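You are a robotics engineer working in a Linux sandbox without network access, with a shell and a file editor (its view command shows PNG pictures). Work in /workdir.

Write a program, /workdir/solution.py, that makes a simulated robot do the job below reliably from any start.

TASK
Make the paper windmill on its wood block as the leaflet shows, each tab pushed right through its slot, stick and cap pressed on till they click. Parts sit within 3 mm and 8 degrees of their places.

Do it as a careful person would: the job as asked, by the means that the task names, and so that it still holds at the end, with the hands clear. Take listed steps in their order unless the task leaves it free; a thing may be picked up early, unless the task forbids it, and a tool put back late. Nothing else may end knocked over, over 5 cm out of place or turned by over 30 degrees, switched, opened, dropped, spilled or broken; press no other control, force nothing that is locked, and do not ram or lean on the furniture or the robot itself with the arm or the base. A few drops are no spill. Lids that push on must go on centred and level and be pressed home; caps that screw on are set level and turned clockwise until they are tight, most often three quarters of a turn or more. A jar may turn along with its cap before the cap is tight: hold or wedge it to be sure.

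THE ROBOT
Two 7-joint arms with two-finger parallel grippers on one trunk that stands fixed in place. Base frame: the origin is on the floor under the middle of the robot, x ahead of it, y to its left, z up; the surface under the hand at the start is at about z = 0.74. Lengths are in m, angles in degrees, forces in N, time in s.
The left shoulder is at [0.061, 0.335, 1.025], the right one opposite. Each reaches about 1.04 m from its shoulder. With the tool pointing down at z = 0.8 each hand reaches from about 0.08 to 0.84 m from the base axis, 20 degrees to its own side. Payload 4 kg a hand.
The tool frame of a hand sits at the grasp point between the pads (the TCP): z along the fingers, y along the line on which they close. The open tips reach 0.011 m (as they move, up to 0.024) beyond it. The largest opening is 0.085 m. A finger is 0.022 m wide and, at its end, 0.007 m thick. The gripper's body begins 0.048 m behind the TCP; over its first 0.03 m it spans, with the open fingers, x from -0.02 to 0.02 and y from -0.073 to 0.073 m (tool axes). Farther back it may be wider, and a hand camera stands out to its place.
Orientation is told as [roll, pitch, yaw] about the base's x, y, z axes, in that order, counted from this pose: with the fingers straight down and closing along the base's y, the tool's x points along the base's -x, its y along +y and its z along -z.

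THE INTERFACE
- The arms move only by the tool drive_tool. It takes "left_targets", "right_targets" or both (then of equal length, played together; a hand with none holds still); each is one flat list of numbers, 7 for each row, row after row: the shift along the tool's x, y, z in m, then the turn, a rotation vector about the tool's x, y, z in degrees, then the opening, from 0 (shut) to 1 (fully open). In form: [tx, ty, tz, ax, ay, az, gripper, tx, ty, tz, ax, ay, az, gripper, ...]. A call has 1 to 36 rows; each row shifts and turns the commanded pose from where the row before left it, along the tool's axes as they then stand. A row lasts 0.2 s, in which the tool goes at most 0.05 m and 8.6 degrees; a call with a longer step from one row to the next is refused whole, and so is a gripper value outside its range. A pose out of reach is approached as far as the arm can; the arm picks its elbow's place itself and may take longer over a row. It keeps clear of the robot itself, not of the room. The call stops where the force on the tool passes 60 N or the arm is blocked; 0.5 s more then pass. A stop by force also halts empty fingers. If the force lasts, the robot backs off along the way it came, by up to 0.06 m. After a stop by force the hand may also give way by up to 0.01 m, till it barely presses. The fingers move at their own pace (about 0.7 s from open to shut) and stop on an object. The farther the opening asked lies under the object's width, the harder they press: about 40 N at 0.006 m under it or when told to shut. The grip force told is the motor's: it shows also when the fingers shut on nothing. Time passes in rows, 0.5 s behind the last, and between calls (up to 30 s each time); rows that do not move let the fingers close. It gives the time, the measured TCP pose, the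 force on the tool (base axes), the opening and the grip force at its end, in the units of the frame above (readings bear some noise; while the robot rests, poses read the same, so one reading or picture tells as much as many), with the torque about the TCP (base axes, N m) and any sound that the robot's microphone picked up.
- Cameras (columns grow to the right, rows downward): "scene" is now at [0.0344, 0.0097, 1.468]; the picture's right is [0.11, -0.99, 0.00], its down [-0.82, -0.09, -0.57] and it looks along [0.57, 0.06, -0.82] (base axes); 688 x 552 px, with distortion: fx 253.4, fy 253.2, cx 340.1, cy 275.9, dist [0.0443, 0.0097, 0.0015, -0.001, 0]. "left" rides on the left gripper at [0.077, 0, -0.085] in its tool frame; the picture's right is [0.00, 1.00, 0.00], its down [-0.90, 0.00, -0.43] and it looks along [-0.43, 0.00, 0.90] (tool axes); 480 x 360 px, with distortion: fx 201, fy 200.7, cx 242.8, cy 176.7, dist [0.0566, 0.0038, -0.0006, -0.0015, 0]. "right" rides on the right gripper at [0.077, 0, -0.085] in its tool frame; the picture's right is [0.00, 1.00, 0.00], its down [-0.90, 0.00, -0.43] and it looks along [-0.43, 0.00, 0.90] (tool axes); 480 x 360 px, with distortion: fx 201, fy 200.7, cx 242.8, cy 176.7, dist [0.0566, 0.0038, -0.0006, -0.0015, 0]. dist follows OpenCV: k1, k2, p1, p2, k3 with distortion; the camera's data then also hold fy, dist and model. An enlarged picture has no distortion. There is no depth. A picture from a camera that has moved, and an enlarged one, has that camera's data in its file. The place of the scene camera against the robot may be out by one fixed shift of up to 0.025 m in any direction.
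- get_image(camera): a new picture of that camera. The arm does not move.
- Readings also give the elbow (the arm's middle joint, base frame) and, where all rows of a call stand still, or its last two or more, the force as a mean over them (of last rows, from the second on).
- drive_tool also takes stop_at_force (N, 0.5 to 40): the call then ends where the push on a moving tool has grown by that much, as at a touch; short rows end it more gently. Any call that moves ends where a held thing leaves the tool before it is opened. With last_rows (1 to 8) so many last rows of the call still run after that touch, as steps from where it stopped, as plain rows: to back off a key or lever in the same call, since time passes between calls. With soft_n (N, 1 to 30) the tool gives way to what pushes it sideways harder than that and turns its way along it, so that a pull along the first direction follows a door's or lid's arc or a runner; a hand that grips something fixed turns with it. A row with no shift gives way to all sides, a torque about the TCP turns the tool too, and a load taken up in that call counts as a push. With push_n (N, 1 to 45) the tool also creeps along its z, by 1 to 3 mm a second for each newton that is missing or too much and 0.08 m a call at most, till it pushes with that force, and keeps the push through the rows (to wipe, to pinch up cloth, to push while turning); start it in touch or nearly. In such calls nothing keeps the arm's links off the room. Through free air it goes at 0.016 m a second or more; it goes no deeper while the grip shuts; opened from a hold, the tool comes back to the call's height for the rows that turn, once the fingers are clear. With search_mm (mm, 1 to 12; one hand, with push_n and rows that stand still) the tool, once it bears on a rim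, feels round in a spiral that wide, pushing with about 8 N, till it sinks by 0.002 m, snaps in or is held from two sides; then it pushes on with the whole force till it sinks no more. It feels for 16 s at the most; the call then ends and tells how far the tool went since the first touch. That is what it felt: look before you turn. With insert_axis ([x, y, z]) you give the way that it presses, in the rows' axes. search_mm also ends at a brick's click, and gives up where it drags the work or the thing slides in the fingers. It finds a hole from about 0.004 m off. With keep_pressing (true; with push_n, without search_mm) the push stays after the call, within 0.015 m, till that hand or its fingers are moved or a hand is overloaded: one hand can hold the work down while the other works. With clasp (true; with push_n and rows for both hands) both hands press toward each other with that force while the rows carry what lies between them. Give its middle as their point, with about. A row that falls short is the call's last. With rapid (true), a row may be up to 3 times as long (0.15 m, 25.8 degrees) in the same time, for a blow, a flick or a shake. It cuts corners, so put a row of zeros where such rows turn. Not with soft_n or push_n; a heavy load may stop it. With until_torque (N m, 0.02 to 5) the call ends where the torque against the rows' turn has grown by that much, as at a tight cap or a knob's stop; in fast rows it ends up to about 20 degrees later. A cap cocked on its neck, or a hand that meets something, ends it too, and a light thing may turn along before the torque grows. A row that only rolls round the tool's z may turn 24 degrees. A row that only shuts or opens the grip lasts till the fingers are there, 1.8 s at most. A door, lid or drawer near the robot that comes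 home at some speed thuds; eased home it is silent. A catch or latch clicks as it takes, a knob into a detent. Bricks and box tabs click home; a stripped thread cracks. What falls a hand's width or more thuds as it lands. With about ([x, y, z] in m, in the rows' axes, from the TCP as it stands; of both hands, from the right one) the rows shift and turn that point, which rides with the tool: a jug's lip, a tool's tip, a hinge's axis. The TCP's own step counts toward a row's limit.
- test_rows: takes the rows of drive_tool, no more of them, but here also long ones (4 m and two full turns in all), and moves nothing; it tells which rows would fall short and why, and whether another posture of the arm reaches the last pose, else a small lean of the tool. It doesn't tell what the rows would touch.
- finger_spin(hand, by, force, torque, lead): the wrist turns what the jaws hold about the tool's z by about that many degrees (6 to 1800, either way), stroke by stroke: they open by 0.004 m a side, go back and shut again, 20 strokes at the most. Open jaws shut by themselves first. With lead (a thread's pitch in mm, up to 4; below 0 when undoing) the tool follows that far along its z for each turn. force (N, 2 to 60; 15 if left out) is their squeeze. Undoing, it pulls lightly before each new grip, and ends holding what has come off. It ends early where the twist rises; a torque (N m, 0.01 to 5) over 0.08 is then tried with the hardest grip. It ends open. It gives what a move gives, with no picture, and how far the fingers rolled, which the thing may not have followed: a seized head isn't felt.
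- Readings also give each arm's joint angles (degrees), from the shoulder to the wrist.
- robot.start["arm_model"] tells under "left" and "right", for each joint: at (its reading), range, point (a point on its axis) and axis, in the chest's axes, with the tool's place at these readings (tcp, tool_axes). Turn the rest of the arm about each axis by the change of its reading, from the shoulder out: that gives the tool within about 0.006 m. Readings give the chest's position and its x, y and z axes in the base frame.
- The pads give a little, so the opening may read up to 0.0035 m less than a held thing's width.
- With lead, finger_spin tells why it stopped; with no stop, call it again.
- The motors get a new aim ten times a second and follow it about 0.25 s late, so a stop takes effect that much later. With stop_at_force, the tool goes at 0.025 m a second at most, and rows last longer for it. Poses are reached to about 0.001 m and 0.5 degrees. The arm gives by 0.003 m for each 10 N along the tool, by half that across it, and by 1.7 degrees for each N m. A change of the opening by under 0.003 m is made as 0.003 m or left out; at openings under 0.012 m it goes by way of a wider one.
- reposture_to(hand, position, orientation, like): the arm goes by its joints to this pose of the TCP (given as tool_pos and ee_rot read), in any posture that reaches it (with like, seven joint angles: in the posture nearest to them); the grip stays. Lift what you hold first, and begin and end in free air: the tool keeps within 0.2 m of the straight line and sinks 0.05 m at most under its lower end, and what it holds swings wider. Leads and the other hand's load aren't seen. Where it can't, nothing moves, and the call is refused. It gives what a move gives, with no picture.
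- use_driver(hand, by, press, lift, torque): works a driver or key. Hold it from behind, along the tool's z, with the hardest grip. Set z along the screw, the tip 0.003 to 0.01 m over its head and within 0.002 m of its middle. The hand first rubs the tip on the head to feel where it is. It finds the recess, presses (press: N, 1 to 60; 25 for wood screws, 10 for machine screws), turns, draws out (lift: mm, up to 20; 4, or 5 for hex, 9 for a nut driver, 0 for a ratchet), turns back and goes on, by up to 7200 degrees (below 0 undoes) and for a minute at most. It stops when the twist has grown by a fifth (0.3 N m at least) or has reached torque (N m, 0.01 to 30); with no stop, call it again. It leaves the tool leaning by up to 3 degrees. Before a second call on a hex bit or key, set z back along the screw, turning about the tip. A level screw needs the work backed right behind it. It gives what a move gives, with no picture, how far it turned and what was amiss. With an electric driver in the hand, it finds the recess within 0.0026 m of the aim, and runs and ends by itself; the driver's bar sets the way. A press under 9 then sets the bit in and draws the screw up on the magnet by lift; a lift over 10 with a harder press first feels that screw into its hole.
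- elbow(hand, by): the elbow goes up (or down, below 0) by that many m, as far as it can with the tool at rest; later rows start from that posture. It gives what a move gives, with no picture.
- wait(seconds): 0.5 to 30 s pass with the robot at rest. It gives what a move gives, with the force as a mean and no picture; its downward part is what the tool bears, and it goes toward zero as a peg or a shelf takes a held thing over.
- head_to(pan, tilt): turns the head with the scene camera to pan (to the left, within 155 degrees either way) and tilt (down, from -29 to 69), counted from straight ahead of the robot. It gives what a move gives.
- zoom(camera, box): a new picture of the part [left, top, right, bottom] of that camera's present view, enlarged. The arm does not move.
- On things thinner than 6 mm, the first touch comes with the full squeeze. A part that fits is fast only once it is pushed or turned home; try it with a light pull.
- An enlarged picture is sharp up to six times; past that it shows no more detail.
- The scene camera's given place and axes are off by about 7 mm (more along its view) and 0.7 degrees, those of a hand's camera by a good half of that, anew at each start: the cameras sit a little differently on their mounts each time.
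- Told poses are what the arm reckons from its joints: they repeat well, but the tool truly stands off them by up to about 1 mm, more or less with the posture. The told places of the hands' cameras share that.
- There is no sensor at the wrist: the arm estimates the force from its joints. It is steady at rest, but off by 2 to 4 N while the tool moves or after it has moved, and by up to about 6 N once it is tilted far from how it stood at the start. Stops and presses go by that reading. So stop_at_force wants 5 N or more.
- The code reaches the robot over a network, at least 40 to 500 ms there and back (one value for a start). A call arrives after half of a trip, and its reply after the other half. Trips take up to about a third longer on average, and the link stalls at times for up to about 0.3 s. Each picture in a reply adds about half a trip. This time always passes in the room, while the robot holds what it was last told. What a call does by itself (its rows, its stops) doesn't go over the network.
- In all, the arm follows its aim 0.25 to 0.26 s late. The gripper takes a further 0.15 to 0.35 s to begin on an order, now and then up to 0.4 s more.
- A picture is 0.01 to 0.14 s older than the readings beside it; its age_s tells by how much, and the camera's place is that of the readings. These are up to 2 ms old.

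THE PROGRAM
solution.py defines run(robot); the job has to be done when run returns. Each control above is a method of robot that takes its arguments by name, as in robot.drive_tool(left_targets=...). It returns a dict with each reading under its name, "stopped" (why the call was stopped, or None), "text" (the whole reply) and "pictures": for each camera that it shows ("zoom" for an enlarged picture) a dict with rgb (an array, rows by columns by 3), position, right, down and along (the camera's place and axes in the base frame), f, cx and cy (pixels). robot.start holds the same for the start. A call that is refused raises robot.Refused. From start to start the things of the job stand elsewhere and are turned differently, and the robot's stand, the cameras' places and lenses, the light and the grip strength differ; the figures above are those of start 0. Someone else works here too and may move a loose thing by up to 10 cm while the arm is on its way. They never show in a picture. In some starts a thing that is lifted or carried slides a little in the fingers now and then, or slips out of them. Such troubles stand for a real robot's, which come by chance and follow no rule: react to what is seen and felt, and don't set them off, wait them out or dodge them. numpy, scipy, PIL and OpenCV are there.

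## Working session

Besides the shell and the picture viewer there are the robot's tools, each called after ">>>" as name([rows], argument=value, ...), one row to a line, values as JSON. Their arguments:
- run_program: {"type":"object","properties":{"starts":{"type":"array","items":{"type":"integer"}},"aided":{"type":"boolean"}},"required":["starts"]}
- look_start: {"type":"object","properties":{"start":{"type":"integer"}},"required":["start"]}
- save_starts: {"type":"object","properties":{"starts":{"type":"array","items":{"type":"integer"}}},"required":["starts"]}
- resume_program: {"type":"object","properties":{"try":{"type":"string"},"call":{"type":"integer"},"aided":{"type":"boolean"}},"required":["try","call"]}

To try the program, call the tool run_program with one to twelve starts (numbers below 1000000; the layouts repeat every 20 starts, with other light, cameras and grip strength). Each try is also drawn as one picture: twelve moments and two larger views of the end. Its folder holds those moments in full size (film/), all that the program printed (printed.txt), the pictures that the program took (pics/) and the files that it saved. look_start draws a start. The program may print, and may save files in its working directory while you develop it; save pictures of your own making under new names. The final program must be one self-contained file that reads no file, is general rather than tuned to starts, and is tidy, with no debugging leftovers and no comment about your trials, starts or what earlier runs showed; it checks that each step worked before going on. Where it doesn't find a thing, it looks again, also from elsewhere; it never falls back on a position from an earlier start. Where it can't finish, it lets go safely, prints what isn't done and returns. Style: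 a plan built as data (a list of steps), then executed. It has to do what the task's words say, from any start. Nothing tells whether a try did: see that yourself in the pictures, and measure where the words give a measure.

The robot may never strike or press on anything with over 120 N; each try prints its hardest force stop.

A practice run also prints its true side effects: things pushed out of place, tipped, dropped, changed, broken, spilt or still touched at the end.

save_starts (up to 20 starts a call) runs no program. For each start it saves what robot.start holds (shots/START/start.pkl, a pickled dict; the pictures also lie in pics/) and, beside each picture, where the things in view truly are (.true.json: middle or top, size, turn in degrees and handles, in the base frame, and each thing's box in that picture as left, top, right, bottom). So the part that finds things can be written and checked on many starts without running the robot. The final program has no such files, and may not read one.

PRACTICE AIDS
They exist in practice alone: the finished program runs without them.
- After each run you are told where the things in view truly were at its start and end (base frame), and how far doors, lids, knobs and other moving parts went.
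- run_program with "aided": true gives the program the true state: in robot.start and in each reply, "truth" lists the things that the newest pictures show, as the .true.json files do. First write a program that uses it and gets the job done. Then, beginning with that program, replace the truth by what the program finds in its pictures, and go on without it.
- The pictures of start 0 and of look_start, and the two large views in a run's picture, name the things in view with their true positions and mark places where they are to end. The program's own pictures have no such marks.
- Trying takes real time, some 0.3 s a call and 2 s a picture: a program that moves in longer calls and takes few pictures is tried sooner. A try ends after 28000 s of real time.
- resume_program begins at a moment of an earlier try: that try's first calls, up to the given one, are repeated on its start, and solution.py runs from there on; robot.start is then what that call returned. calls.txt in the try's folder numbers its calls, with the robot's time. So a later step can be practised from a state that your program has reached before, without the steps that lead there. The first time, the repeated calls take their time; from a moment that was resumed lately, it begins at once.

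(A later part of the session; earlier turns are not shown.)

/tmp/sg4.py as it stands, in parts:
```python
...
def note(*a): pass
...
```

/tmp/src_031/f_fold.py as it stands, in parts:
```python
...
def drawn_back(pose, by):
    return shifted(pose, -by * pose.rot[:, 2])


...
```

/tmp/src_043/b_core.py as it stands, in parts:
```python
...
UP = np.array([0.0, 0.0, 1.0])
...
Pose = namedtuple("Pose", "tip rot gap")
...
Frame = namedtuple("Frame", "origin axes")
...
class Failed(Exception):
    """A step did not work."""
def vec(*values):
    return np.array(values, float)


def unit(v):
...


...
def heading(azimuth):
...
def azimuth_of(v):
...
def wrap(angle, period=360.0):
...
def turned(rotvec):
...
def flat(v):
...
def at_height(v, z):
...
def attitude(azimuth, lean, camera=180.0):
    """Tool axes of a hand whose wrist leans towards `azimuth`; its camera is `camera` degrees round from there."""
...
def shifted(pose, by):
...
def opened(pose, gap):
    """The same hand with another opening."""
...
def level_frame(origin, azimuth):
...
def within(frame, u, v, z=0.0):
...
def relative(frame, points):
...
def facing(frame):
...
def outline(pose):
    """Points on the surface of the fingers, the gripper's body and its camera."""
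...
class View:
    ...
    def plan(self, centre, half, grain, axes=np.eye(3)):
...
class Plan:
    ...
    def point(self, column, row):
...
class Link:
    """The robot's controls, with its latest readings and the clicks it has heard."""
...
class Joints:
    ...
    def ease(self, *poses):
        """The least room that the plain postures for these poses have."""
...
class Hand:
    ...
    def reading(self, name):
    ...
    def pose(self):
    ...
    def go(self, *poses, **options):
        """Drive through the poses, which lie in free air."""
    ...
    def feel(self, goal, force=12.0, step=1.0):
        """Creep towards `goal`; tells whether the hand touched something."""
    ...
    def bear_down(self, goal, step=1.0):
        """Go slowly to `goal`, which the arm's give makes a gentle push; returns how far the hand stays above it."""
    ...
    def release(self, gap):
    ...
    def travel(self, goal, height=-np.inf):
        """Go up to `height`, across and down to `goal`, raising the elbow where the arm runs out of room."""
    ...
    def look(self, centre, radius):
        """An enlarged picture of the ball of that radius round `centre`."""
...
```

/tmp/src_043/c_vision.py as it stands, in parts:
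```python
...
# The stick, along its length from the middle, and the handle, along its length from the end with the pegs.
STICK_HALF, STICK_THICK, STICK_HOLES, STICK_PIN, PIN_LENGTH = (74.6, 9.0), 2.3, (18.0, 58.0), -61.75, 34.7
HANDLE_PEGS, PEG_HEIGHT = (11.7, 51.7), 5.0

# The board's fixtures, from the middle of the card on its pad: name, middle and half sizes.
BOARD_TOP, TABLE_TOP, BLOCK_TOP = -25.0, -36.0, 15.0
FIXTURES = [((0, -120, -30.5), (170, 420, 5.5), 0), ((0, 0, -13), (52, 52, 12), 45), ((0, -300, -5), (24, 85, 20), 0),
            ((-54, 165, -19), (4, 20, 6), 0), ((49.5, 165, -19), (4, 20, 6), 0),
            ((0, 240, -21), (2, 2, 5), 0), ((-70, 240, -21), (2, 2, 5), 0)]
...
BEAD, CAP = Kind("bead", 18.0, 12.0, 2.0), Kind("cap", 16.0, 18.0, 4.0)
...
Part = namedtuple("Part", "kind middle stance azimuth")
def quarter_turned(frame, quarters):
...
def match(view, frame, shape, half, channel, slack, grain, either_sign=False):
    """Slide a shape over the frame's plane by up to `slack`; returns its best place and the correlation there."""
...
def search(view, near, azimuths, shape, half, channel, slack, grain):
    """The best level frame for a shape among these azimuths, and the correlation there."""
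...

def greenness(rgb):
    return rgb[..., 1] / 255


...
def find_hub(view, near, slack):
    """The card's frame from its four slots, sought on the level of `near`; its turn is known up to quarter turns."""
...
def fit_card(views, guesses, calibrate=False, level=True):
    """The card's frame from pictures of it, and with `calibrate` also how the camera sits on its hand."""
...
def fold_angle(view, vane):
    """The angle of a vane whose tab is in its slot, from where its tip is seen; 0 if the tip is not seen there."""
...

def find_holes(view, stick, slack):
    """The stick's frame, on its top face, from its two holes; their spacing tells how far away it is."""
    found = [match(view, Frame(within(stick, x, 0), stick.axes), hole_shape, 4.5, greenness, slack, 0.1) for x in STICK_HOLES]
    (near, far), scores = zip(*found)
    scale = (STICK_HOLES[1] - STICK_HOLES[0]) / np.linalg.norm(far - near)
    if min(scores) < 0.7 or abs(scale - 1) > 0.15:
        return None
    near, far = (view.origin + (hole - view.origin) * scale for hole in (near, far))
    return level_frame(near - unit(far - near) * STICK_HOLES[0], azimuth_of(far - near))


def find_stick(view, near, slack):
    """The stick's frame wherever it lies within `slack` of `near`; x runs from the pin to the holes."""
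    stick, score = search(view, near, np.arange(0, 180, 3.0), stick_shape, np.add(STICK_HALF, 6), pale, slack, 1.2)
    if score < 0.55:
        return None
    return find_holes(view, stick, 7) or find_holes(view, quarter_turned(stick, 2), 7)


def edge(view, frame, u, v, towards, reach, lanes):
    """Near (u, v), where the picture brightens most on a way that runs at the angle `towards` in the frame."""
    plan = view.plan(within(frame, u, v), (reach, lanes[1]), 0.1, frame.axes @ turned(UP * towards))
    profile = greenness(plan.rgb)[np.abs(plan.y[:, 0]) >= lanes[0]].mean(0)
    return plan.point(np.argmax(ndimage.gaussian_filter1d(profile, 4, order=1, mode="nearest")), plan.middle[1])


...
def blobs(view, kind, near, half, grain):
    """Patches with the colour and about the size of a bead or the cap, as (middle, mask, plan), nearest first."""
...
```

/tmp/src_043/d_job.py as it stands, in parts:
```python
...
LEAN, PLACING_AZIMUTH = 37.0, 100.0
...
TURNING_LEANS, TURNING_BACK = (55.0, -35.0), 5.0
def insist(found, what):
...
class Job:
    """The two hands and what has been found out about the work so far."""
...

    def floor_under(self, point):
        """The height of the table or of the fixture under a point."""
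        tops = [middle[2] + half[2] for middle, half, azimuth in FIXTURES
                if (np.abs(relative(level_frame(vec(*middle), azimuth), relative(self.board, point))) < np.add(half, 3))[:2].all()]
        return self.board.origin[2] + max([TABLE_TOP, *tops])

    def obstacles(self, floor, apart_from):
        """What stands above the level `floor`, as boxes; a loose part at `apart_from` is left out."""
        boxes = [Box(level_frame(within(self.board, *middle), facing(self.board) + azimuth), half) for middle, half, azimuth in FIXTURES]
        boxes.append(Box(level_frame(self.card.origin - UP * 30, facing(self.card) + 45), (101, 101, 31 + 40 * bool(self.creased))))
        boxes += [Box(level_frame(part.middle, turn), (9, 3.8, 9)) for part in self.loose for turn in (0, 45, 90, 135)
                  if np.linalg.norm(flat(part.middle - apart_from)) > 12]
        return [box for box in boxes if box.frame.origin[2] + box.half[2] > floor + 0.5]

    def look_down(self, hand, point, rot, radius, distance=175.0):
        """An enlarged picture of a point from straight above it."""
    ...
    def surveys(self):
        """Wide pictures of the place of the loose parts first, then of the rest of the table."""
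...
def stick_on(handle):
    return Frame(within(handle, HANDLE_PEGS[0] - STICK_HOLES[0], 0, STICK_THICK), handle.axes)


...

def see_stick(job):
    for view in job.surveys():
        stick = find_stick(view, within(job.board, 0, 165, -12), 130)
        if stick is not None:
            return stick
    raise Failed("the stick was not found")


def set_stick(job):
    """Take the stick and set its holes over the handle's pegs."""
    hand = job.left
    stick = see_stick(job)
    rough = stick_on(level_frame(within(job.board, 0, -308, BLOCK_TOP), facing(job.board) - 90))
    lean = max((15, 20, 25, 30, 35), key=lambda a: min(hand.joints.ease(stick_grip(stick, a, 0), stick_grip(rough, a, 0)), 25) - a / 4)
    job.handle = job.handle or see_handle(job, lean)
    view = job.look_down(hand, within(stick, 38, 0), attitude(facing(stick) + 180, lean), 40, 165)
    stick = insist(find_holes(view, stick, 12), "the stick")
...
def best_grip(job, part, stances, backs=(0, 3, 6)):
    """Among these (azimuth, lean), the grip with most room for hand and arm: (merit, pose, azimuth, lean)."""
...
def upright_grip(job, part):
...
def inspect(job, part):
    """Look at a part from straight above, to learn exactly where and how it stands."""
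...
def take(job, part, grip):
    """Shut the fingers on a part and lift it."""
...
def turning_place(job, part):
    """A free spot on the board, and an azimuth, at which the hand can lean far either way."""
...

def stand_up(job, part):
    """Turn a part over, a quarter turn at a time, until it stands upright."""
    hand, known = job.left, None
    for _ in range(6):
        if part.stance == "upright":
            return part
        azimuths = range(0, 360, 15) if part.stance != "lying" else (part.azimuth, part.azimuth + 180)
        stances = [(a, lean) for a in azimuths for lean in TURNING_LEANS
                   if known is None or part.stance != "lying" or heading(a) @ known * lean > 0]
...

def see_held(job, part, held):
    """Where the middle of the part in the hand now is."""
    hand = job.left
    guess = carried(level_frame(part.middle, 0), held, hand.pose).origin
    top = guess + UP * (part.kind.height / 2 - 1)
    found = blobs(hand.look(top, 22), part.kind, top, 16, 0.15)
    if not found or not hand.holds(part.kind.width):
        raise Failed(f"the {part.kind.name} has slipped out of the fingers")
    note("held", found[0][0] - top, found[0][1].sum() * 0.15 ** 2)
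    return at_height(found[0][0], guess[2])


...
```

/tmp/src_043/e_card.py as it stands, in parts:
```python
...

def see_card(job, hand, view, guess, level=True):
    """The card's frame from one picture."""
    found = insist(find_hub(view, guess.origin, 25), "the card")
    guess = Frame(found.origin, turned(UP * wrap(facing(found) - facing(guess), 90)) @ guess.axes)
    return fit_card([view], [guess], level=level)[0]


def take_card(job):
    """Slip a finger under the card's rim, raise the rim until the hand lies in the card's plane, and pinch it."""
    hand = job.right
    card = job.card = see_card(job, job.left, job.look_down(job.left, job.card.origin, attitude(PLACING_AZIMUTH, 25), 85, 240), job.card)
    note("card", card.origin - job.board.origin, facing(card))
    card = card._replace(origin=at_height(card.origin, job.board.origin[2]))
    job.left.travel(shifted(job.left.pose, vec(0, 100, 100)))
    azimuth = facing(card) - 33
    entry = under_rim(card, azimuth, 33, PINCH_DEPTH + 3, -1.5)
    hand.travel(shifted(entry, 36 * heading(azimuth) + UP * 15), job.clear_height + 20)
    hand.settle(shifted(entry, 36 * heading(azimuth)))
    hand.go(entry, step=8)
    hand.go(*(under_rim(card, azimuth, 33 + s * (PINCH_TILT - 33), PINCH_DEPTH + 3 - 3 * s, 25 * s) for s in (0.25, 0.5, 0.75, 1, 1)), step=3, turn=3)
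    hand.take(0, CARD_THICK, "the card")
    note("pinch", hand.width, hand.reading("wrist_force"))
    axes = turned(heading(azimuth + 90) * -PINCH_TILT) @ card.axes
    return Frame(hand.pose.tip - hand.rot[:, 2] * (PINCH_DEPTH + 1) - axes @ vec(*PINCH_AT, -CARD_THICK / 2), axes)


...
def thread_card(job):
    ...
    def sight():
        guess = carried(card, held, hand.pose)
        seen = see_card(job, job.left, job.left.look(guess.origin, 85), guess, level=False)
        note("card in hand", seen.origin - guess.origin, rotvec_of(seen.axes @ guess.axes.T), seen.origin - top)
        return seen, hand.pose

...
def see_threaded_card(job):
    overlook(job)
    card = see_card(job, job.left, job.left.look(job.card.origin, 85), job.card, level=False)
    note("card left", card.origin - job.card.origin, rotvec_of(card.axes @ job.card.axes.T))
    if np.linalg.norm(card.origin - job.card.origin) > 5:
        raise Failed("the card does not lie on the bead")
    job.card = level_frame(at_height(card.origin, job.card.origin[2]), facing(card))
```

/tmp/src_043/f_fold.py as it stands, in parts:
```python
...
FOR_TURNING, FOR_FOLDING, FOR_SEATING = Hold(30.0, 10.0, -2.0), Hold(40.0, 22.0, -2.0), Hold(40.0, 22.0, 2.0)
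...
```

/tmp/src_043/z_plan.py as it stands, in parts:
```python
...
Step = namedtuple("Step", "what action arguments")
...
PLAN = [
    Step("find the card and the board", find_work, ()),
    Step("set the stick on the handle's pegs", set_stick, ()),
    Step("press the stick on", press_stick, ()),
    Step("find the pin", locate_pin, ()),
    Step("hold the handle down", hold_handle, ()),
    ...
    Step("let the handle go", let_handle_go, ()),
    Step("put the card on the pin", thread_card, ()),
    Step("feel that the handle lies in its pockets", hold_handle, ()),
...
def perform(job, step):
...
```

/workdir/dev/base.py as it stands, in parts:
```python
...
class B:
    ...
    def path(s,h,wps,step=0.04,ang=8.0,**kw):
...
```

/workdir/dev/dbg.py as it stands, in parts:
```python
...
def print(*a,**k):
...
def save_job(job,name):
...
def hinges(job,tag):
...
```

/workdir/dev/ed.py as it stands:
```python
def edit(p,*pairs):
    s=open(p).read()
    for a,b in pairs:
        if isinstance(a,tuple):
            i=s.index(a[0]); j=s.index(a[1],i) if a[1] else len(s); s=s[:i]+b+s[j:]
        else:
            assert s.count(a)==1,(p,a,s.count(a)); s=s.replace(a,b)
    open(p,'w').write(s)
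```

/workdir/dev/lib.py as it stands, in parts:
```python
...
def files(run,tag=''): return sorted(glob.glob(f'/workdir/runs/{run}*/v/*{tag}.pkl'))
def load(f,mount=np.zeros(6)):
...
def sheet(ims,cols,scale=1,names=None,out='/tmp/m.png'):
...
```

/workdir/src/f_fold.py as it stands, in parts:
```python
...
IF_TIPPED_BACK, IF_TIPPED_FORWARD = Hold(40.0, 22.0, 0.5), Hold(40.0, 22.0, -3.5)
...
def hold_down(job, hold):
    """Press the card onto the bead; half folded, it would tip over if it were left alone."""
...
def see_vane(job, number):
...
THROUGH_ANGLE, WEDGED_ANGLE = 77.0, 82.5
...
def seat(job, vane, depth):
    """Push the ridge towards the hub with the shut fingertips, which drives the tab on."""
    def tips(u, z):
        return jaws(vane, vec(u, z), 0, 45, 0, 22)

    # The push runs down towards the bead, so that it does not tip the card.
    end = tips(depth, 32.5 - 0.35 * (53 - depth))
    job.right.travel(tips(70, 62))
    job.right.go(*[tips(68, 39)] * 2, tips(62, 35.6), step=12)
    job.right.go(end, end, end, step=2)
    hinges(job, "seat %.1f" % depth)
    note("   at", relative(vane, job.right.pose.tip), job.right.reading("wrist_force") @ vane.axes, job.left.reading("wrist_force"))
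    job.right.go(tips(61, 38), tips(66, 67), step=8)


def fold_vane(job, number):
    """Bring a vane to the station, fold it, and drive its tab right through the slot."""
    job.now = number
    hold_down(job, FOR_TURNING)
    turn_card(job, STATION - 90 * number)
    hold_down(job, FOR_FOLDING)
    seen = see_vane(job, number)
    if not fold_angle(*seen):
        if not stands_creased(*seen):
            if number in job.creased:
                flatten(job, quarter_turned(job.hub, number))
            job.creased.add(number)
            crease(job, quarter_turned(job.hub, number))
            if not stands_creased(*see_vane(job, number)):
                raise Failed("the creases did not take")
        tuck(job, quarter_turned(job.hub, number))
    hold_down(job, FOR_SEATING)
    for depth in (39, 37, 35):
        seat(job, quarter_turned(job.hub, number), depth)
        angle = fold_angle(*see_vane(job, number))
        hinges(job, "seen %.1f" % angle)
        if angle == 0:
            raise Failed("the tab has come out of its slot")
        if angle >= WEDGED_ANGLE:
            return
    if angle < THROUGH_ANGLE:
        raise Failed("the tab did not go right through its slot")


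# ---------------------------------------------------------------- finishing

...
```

```bash
cd /workdir; python3 - <<'E'
import sys; sys.path.insert(0,'dev')
from ed import edit
edit('src/f_fold.py',
 (('    # The push runs down towards the bead','def fold_vane'),
'''    # The push runs down towards the bead, so that it does not tip the card.
    hand, end = job.right, tips(depth, 32.5 - 0.35 * (53 - depth))
    hand.travel(tips(70, 62))
    hand.go(*[tips(68, 39)] * 2, tips(62, 35.6), step=12)
    hand.go(end, end, end, step=2)
    hinges(job, "seat %.1f" % depth)
    note("   at", relative(vane, job.right.pose.tip), job.right.reading("wrist_force") @ vane.axes, job.left.reading("wrist_force"))
    # The fingers ease off and leave along their own length, so as not to drag the ridge with them.
    eased = shifted(hand.pose, hand.pose.tip - end.tip)
    hand.go(eased, drawn_back(eased, 14), shifted(drawn_back(eased, 14), UP * 22), step=8)


def wedge(job, number):
    """Drive a tab on until it is tight. A card that tips gives way instead, so the hold moves to the side that comes up."""
    for depth in (40, 38, 36, 35):
        seat(job, quarter_turned(job.hub, number), depth)
        view, vane = see_vane(job, number)
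        angle, rise = fold_angle(view, vane), np.degrees(vane.axes[2, 0])
        hinges(job, "seen %.1f" % angle)
        if angle == 0:
            raise Failed("the tab has come out of its slot")
        if angle >= WEDGED_ANGLE:
            return
        if abs(rise) > 2.2:
            hold_down(job, IF_TIPPED_BACK if rise > 0 else IF_TIPPED_FORWARD)
    if angle < THROUGH_ANGLE:
        raise Failed("the tab did not go right through its slot")


'''),
 (('    hold_down(job, FOR_SEATING)','# ---------------------------------------------------------------- finishing'),
'''    wedge(job, number)


'''))
E
cat > /tmp/d1.py <<'E'
exec(open('/workdir/dev/lib.py').read())
ims=[];names=[]
for s in (63,67,75,62):
    d=pickle.load(open(f'/workdir/runs/042_start{s}/job_drop.pkl','rb')); board=Frame(*d['board'][1]); m=d['_h']['left'][0]
    for f in files(f'042_start{s}','after')[::2]:
        v=load(f,m); P=v.plan(within(board,0,60,-5),(170,220),1.0); ims.append(np.rot90(P.rgb,1)); names.append(f'{s} {v.name}')
sheet(ims,4,0.9,names)
E
python3 /tmp/d1.py
```

```text
(no output)
```

View /tmp/m.png

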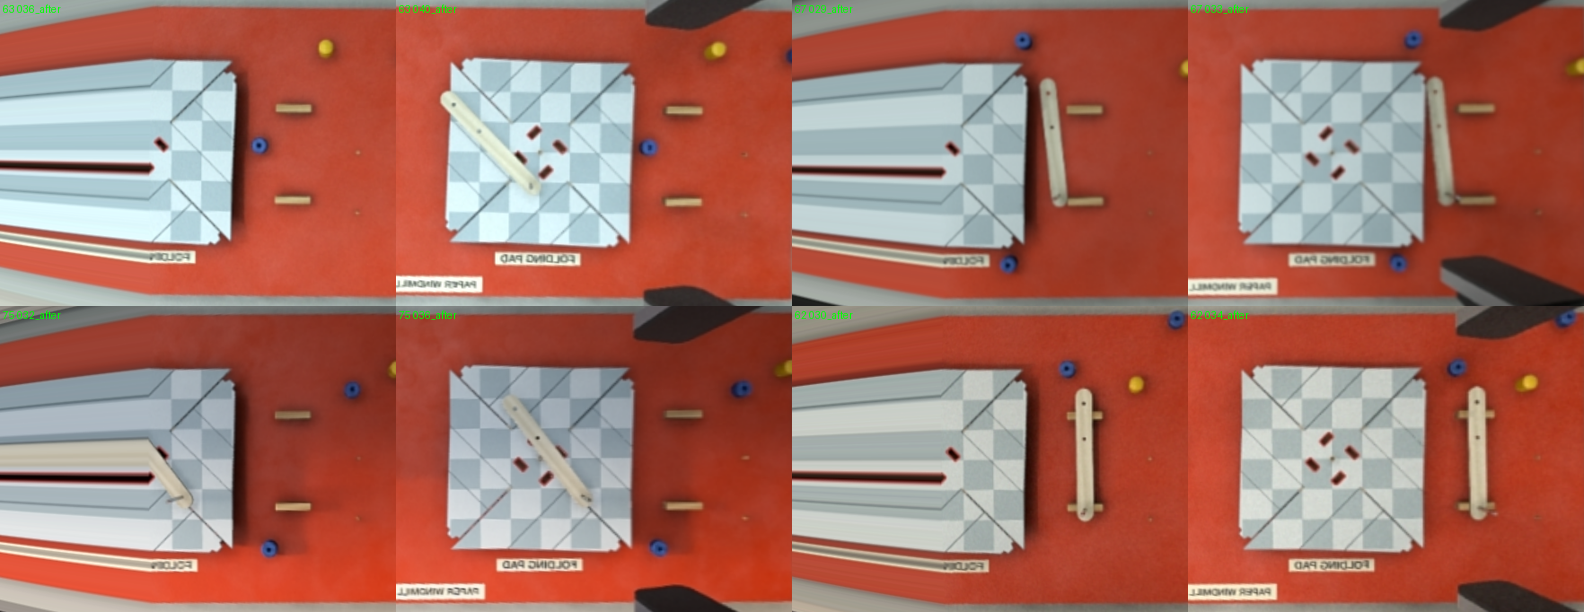

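```bash
cd /workdir; python3 - <<'E'
import sys; sys.path.insert(0,'dev')
from ed import edit
edit('src/c_vision.py',
 ('def greenness(rgb):',
'''def warmth(rgb):
    """Greater on pale wood than on the card or the board."""
    r, g, b = np.moveaxis(rgb, -1, 0) + 1
    return np.clip((g / r - 0.7) / 0.15, 0, 1) * (0.12 + (r - b) / (r + b))


def greenness(rgb):'''),
 (('def find_holes(view','def edge(view'),
'''def find_holes(view, stick, slack):
    """The stick's frame, on its top face, from its two holes; their spacing tells how far away it is."""
    for channel in (greenness, warmth):
        found = [match(view, Frame(within(stick, x, 0), stick.axes), hole_shape, 4.5, channel, slack, 0.1) for x in STICK_HOLES]
        (near, far), scores = zip(*found)
        scale = (STICK_HOLES[1] - STICK_HOLES[0]) / np.linalg.norm(far - near)
        if min(scores) > 0.7 and abs(scale - 1) < 0.15:
            near, far = (view.origin + (hole - view.origin) * scale for hole in (near, far))
            return level_frame(near - unit(far - near) * STICK_HOLES[0], azimuth_of(far - near))
    return None


def find_stick(view, near, slack):
    """The stick's frame wherever it lies within `slack` of `near`; x runs from the pin to the holes."""
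    for channel in (pale, warmth):
        stick, score = search(view, near, np.arange(0, 180, 3.0), stick_shape, np.add(STICK_HALF, 6), channel, slack, 1.2)
        found = score > 0.55 and (find_holes(view, stick, 7) or find_holes(view, quarter_turned(stick, 2), 7))
        note("stick?", channel.__name__, stick.origin, facing(stick), score, found and found.origin)
        if found:
            return found
    return None


'''))
E
cat > /tmp/d1.py <<'E'
exec(open('/workdir/dev/lib.py').read())
import time
def note(*a): print('    ',*[round(float(x),2) if isinstance(x,(float,np.floating)) else x for x in a])
for s in (63,67,75,62,66,73):
    d=pickle.load(open(f'/workdir/runs/042_start{s}/job_drop.pkl','rb')); board=Frame(*d['board'][1]); m=d['_h']['left'][0]
    for f,(x,y) in zip(files(f'042_start{s}','after'),((0,200),(30,230),(0,-20))):
        v=load(f,m); t=[t for t in v.read.get('truth',[]) if t['name']=='pinned stick']
        t0=time.time(); print(s,v.name,t and (np.array(t[0]['middle'])*1000,t[0].get('turn',t[0].get('turned'))))
        r=find_stick(v,within(board,x,y-35,-12),130); print('   ->',r and (r.origin,round(facing(r),1)),round(time.time()-t0,1))
E
python3 /tmp/d1.py
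```

```text
Traceback (most recent call last):
  File "/tmp/d1.py", line 8, in <module>
    t0=time.time(); print(s,v.name,t and (np.array(t[0]['middle'])*1000,t[0].get('turn',t[0].get('turned'))))
                                                   ~~~~^^^^^^^^^^
KeyError: 'middle'
```

```bash
cd /workdir; sed -i "s/t and (np.array.*$/t and [list(t[0].values())[1:4]])/" /tmp/d1.py; python3 /tmp/d1.py | cut -c1-150
```

```text
63 036_after [[[0.535, 0.061, 0.795], [0.149, 0.018, 0.037], -44.0]]
     stick? pale [542.72 203.02 764.1 ] 2.61 0.57 None
     stick? warmth [545.06 205.87 764.1 ] 1.89 0.42 False
   -> None 1.7
63 038_after [[[0.535, 0.061, 0.795], [0.149, 0.018, 0.037], -44.0]]
     stick? pale [542.95 201.95 764.1 ] 2.63 0.57 None
     stick? warmth [481.07 420.91 764.1 ] 0.0 0.53 False
   -> None 1.3
63 040_after [[[0.535, 0.061, 0.795], [0.149, 0.018, 0.037], -44.0]]
     stick? pale [405.79  89.74 764.1 ] 91.38 0.59 None
     stick? warmth [540.57  56.33 764.1 ] 135.72 0.76 [536.84  60.04 780.99]
   -> (array([536.84,  60.04, 780.99]), np.float64(-43.4)) 1.7
67 029_after [[[0.438, 0.243, 0.769], [0.149, 0.018, 0.037], -6.0]]
     stick? pale [435.7  245.42 765.04] 174.05 0.94 [436.23 242.85 753.6 ]
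   -> (array([436.23, 242.85, 753.6 ]), np.float64(-6.4)) 1.0
67 031_after [[[0.438, 0.243, 0.769], [0.149, 0.018, 0.037], -6.0]]
     stick? pale [436.34 246.84 765.04] 174.04 0.91 [435.91 243.18 753.11]
   -> (array([435.91, 243.18, 753.11]), np.float64(-6.2)) 1.0
67 033_after [[[0.438, 0.243, 0.769], [0.149, 0.018, 0.037], -6.0]]
     stick? pale [302.39 107.49 765.04] 90.39 0.61 None
     stick? warmth [302.15 104.64 765.04] 90.09 0.6 None
   -> None 2.0
75 032_after [[[0.433, 0.023, 0.795], [0.149, 0.018, 0.037], -37.0]]
     stick? pale [440.46 102.48 764.28] 0.0 0.54 False
     stick? warmth [383.27  54.08 764.28] 142.69 0.57 None
   -> None 2.0
75 034_after [[[0.433, 0.023, 0.795], [0.149, 0.018, 0.037], -37.0]]
     stick? pale [439.52 102.06 764.28] 0.0 0.53 False
     stick? warmth [509.58 322.18 764.28] 0.0 0.54 False
   -> None 1.9
75 036_after [[[0.433, 0.023, 0.795], [0.149, 0.018, 0.037], -37.0]]
     stick? pale [305.58   0.44 764.28] 90.28 0.62 None
     stick? warmth [434.03  24.07 764.28] 142.65 0.76 [435.32  22.61 780.16]
   -> (array([435.32,  22.61, 780.16]), np.float64(-38.3)) 2.0
62 030_after [[[0.48, 0.28, 0.781], [0.149, 0.018, 0.037], 0.0]]
     stick? pale [479.85 278.61 764.52] 0.0 0.88 [479.97 278.79 766.57]
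   -> (array([479.97, 278.79, 766.57]), np.float64(-0.9)) 1.0
62 032_after [[[0.48, 0.28, 0.781], [0.149, 0.018, 0.037], 0.0]]
     stick? pale [479.94 278.81 764.52] 0.0 0.85 [480.05 279.31 766.53]
   -> (array([480.05, 279.31, 766.53]), np.float64(-1.0)) 1.0
62 034_after [[[0.48, 0.28, 0.781], [0.149, 0.018, 0.037], 0.0]]
     stick? pale [354.11 105.87 764.52] 90.71 0.57 None
     stick? warmth [354.16  90.89 764.52] 91.05 0.56 None
   -> None 2.1
66 030_after [[[0.53, 0.179, 0.781], [0.149, 0.018, 0.037], -1.0]]
     stick? pale [530.98 177.32 764.71] 0.0 0.93 [531.04 177.45 766.53]
   -> (array([531.04, 177.45, 766.53]), np.float64(-0.5)) 1.0
66 034_after [[[0.53, 0.179, 0.781], [0.149, 0.018, 0.037], -1.0]]
     stick? pale [530.9  177.44 764.71] 0.0 0.88 [531.07 177.62 766.69]
   -> (array([531.07, 177.62, 766.69]), np.float64(-0.6)) 1.0
66 036_after [[[0.53, 0.179, 0.781], [0.149, 0.018, 0.037], -1.0]]
     stick? pale [404.15  -8.62 764.71] 91.42 0.57 None
     stick? warmth [403.97   0.48 764.71] 90.91 0.6 None
   -> None 2.0
73 029_after [[[0.58, 0.271, 0.781], [0.149, 0.018, 0.037], -7.0]]
     stick? pale [580.25 270.49 764.15] 173.17 0.89 [580.22 270.5  764.78]
   -> (array([580.22, 270.5 , 764.78]), np.float64(-7.0)) 1.0
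73 031_after [[[0.58, 0.271, 0.781], [0.149, 0.018, 0.037], -7.0]]
     stick? pale [580.04 270.14 764.15] 173.13 0.86 [580.26 270.22 764.92]
   -> (array([580.26, 270.22, 764.92]), np.float64(-6.9)) 1.0
73 033_after [[[0.58, 0.271, 0.781], [0.149, 0.018, 0.037], -7.0]]
     stick? pale [452.74  92.96 764.15] 90.95 0.63 None
     stick? warmth [452.33 103.94 764.15] 91.15 0.58 None
   -> None 1.6
```

```bash
cd /workdir; python3 - <<'E'
import sys; sys.path.insert(0,'dev')
from ed import edit
edit('src/c_vision.py',
 ('''        note("stick?", channel.__name__, stick.origin, facing(stick), score, found and found.origin)
''',''),
 ('PIN_LENGTH = (74.6, 9.0), 2.3, (18.0, 58.0), -61.75, 34.7','PIN_LENGTH = (74.6, 9.0), 2.3, (18.0, 58.0), -61.75, 34.7\nPIN_WIDTH = 4.0'),
 ('HANDLE_PEGS, PEG_HEIGHT = (11.7, 51.7), 5.0','HANDLE_PEG = 11.7'),
 ("from the middle of the card on its pad: name, middle and half sizes.","from the middle of the card on its pad: middle, half sizes and azimuth."),
 ('BOARD_TOP, TABLE_TOP, BLOCK_TOP = -25.0, -36.0, 15.0','BOARD_TOP, TABLE_TOP, BLOCK_TOP, RAIL_TOP = -25.0, -36.0, 15.0, -12.7'))
edit('src/d_job.py',
 ('HANDLE_PEGS[0]','HANDLE_PEG'),
 (('    def floor_under(self','    def obstacles'),
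'''    def floor_under(self, point):
        """The height of the table, the fixture or the flat card under a point."""
        tops = [middle[2] + half[2] for middle, half, azimuth in FIXTURES + [((0, 0, 0), (95, 95, 0), 0)] * (self.hub is None)
                if (np.abs(relative(level_frame(vec(*middle), azimuth), relative(self.board, point))) < np.add(half, 3))[:2].all()]
        return self.board.origin[2] + max([TABLE_TOP, *tops])

'''),
 ('(101, 101, 31 + 40 * bool(self.creased))','(101, 101, 30 + 41 * bool(self.creased))'),
 (('def see_stick(job):','def set_stick'),
'''def lay_stick_back(job, stick, rest):
    """Carry a stick that lies astray back to its rails, by its pin."""
    def grip(frame, turn, gap=0.0):
        return Pose(within(frame, STICK_PIN, 0, PIN_LENGTH - 12), attitude(facing(frame) + turn, 0), gap)

    hand = job.left
    turn = max(range(0, 360, 30), key=lambda turn: hand.joints.ease(grip(stick, turn), grip(rest, turn)))
    ready = opened(grip(stick, turn), 24)
    hand.travel(shifted(ready, UP * 20), job.clear_height)
    hand.bear_down(ready, 4)
    hand.take(0, PIN_WIDTH, "the pin")
    # It may lie partly under the card's rim.
    hand.rise(14, 5)
    hand.go(shifted(hand.pose, 30 * unit(flat(stick.origin - job.card.origin))), step=8)
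    hand.travel(shifted(grip(rest, turn), UP * 8), job.clear_height)
    hand.feel(shifted(grip(rest, turn), -UP * 3))
    hand.rise(1)
    hand.release(24)
    hand.rise(30)


def see_stick(job):
    """The stick's frame on its rails, to which it is brought back if it has left them."""
    rest = level_frame(within(job.board, 2, 165, RAIL_TOP + STICK_THICK), facing(job.board))
    for _ in range(3):
        sightings = (find_stick(view, at_height(view.origin, rest.origin[2]), 130) for view in job.surveys())
        stick = insist(next(filter(None, sightings), None), "the stick")
        note("stick seen", relative(rest, stick.origin), facing(stick))
        if np.linalg.norm(stick.origin - rest.origin) < 8 and abs(wrap(facing(stick) - facing(rest))) < 8:
            return stick
        lay_stick_back(job, stick, rest)
    raise Failed("the stick could not be laid back on its rails")


'''),
 (('def stand_up(job','def see_held'),
'''def set_aside(job, part, grip, lean):
    """Take a part and put it down on a free spot with that lean; returns the part as it then stands, and its turn."""
    hand = job.left
    spot, azimuth = turning_place(job, part)
    held, rot = take(job, part, grip), attitude(azimuth, lean)
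    down = Pose(spot.middle + rot @ held.rot.T @ (held.tip - part.middle), rot, held.gap)
    lowest = min(outline(down)[:, 2].min(), spot.middle[2] - max(part.kind.height, part.kind.width) / 2)
    down = shifted(down, UP * (job.floor_under(spot.middle) - lowest))
    hand.travel(shifted(down, UP * 6), job.clear_height)
    hand.feel(shifted(down, -UP * 3), 8)
    hand.rise(1)
    hand.release(part.kind.width + 10)
    hand.rise(30)
    return inspect(job, spot), rot @ held.rot.T


def stand_up(job, part):
    """Turn a part over, a quarter turn at a time, until it stands upright."""
    top = None
    for _ in range(6):
        if part.stance == "upright":
            return part
        lying = part.stance == "lying"
        azimuths, top = ((part.azimuth, part.azimuth + 180), top) if lying else (range(0, 360, 15), -UP)
        stances = [(a, lean) for a in azimuths for lean in TURNING_LEANS if top is None or not lying or heading(a) @ top * lean > 0]
        merit, grip, _, lean = best_grip(job, part, stances, (TURNING_BACK,))
        end_lean = sum(TURNING_LEANS) - lean
        if merit < 1:
            _, grip, _, end_lean = best_grip(job, part, list(product(azimuths, (10, 25))))
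        note("turn", merit, lean, end_lean)
        part, turn = set_aside(job, part, grip, end_lean)
        top = None if top is None else turn @ top
    raise Failed(f"the {part.kind.name} could not be stood upright")


'''))
edit('src/e_card.py',
 (('def see_card(job','def take_card'),
'''def see_card(view, guess, level=True):
    """The card's frame from one picture."""
    found = insist(find_hub(view, guess.origin, 25), "the card")
    guess = Frame(found.origin, turned(UP * wrap(facing(found) - facing(guess), 90)) @ guess.axes)
    return fit_card([view], [guess], level=level)[0]


def look_at_pad(job, radius):
    return job.look_down(job.left, job.card.origin, attitude(PLACING_AZIMUTH, 25), radius, 240)


def clear_card(job):
    """Take away any bead that has fallen on the card."""
    for middle, _, _ in blobs(look_at_pad(job, 140), BEAD, job.card.origin + UP * BEAD.height / 2, 100, 0.5):
        part = inspect(job, Part(BEAD, middle, None, 0.0))
        if part.stance != "upright":
            stand_up(job, part)
        elif part.middle[2] > job.card.origin[2]:
            set_aside(job, part, upright_grip(job, part)[1], LEAN)


'''),
 ('see_card(job, job.left, job.look_down(job.left, job.card.origin, attitude(PLACING_AZIMUTH, 25), 85, 240), job.card)','see_card(look_at_pad(job, 85), job.card)'),
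 ('see_card(job, job.left, job.left.look(guess.origin, 85)','see_card(job.left.look(guess.origin, 85)'),
 ('see_card(job, job.left, job.left.look(job.card.origin, 85)','see_card(job.left.look(job.card.origin, 85)'))
edit('src/z_plan.py',
 ('''    Step("put the card on the pin"''','''    Step("see that nothing lies on the card", clear_card, ()),
    Step("put the card on the pin"'''))
E
cat > dev/x7.py <<'E'
# practice drops: the fingers open in a moving call after a take
import traceback
_inner=Link.call
def arm_drop(job,side,ymax):
    hand=getattr(job,side); done=[0]
    def call(self,control,**a):
        key=side+'_targets'
        if control=='drive_tool' and key in a and hand.taken_at is not None and not done[0]:
            rows=np.array(a[key]).reshape(-1,7); p,R=hand.tcp,hand.rot
            for r,row in enumerate(rows):
                p=p+R@row[:3]*1000; R=R@turned(row[3:6])
                if p[1]-job.board.origin[1]<ymax and p[2]>job.board.origin[2]+40: break
            else: return _inner(self,control,**a)
            done[0]=1; rows=np.r_[rows[:r+1],np.zeros((5,7))]; rows[r+1:,6]=0.5
            a[key]=[float(x) for x in rows.ravel()]; reply=_inner(self,control,**a); hand.grip(hand.gap)
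            print('DROP at',(hand.pose.tip-job.board.origin).round())
            return {**reply,'stopped':'stopped in row %d: the held thing left the tool'%r}
        return _inner(self,control,**a)
    Link.call=call
def run(robot):
    job=Job(robot); rng=np.random.default_rng(int(abs(robot.start['left_tool_pos'][0])*1e4)+int(abs(robot.start['right_tool_pos'][1])*1e4))
    for i in range(9):
        TAG[0]='s%d'%i
        if i==1: arm_drop(job,'left',rng.uniform(-150,150))
        if i==5: arm_drop(job,'left',rng.uniform(0,110))
        try: ok=perform(job,PLAN[i])
        except Exception: print(traceback.format_exc()[-700:]); return
        if not ok: print('NOT DONE',PLAN[i].what); return
        save_job(job,'s%d'%i)
    print('FINISHED')
E
dev/mk.sh dev/x7.py
cat > /tmp/d2.py <<'E'
exec(open('/workdir/dev/lib.py').read())
note=lambda *a:None
n=0
for r in sorted(glob.glob('/workdir/runs/04[03]_start*')):
    d=pickle.load(open(r+'/job_s0.pkl','rb')); board=Frame(*d['board'][1]); m=d['_h']['left'][0]
    for f in sorted(glob.glob(r+'/v/*_s0.pkl'))[1:]+sorted(glob.glob(r+'/v/*_s7.pkl'))[1:2]:
        v=load(f,m); b=blobs(v,BEAD,board.origin+UP*6,100,0.5); n+=1
        if b: print(r[-11:],v.name,[(relative(board,x[0]).round(),x[1].sum()/4) for x in b])
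print(n)
E
python3 /tmp/d2.py
```

```text
040_start46 011_s0 [(array([-22.,  98.,   6.]), np.float64(67.75))]
144
```

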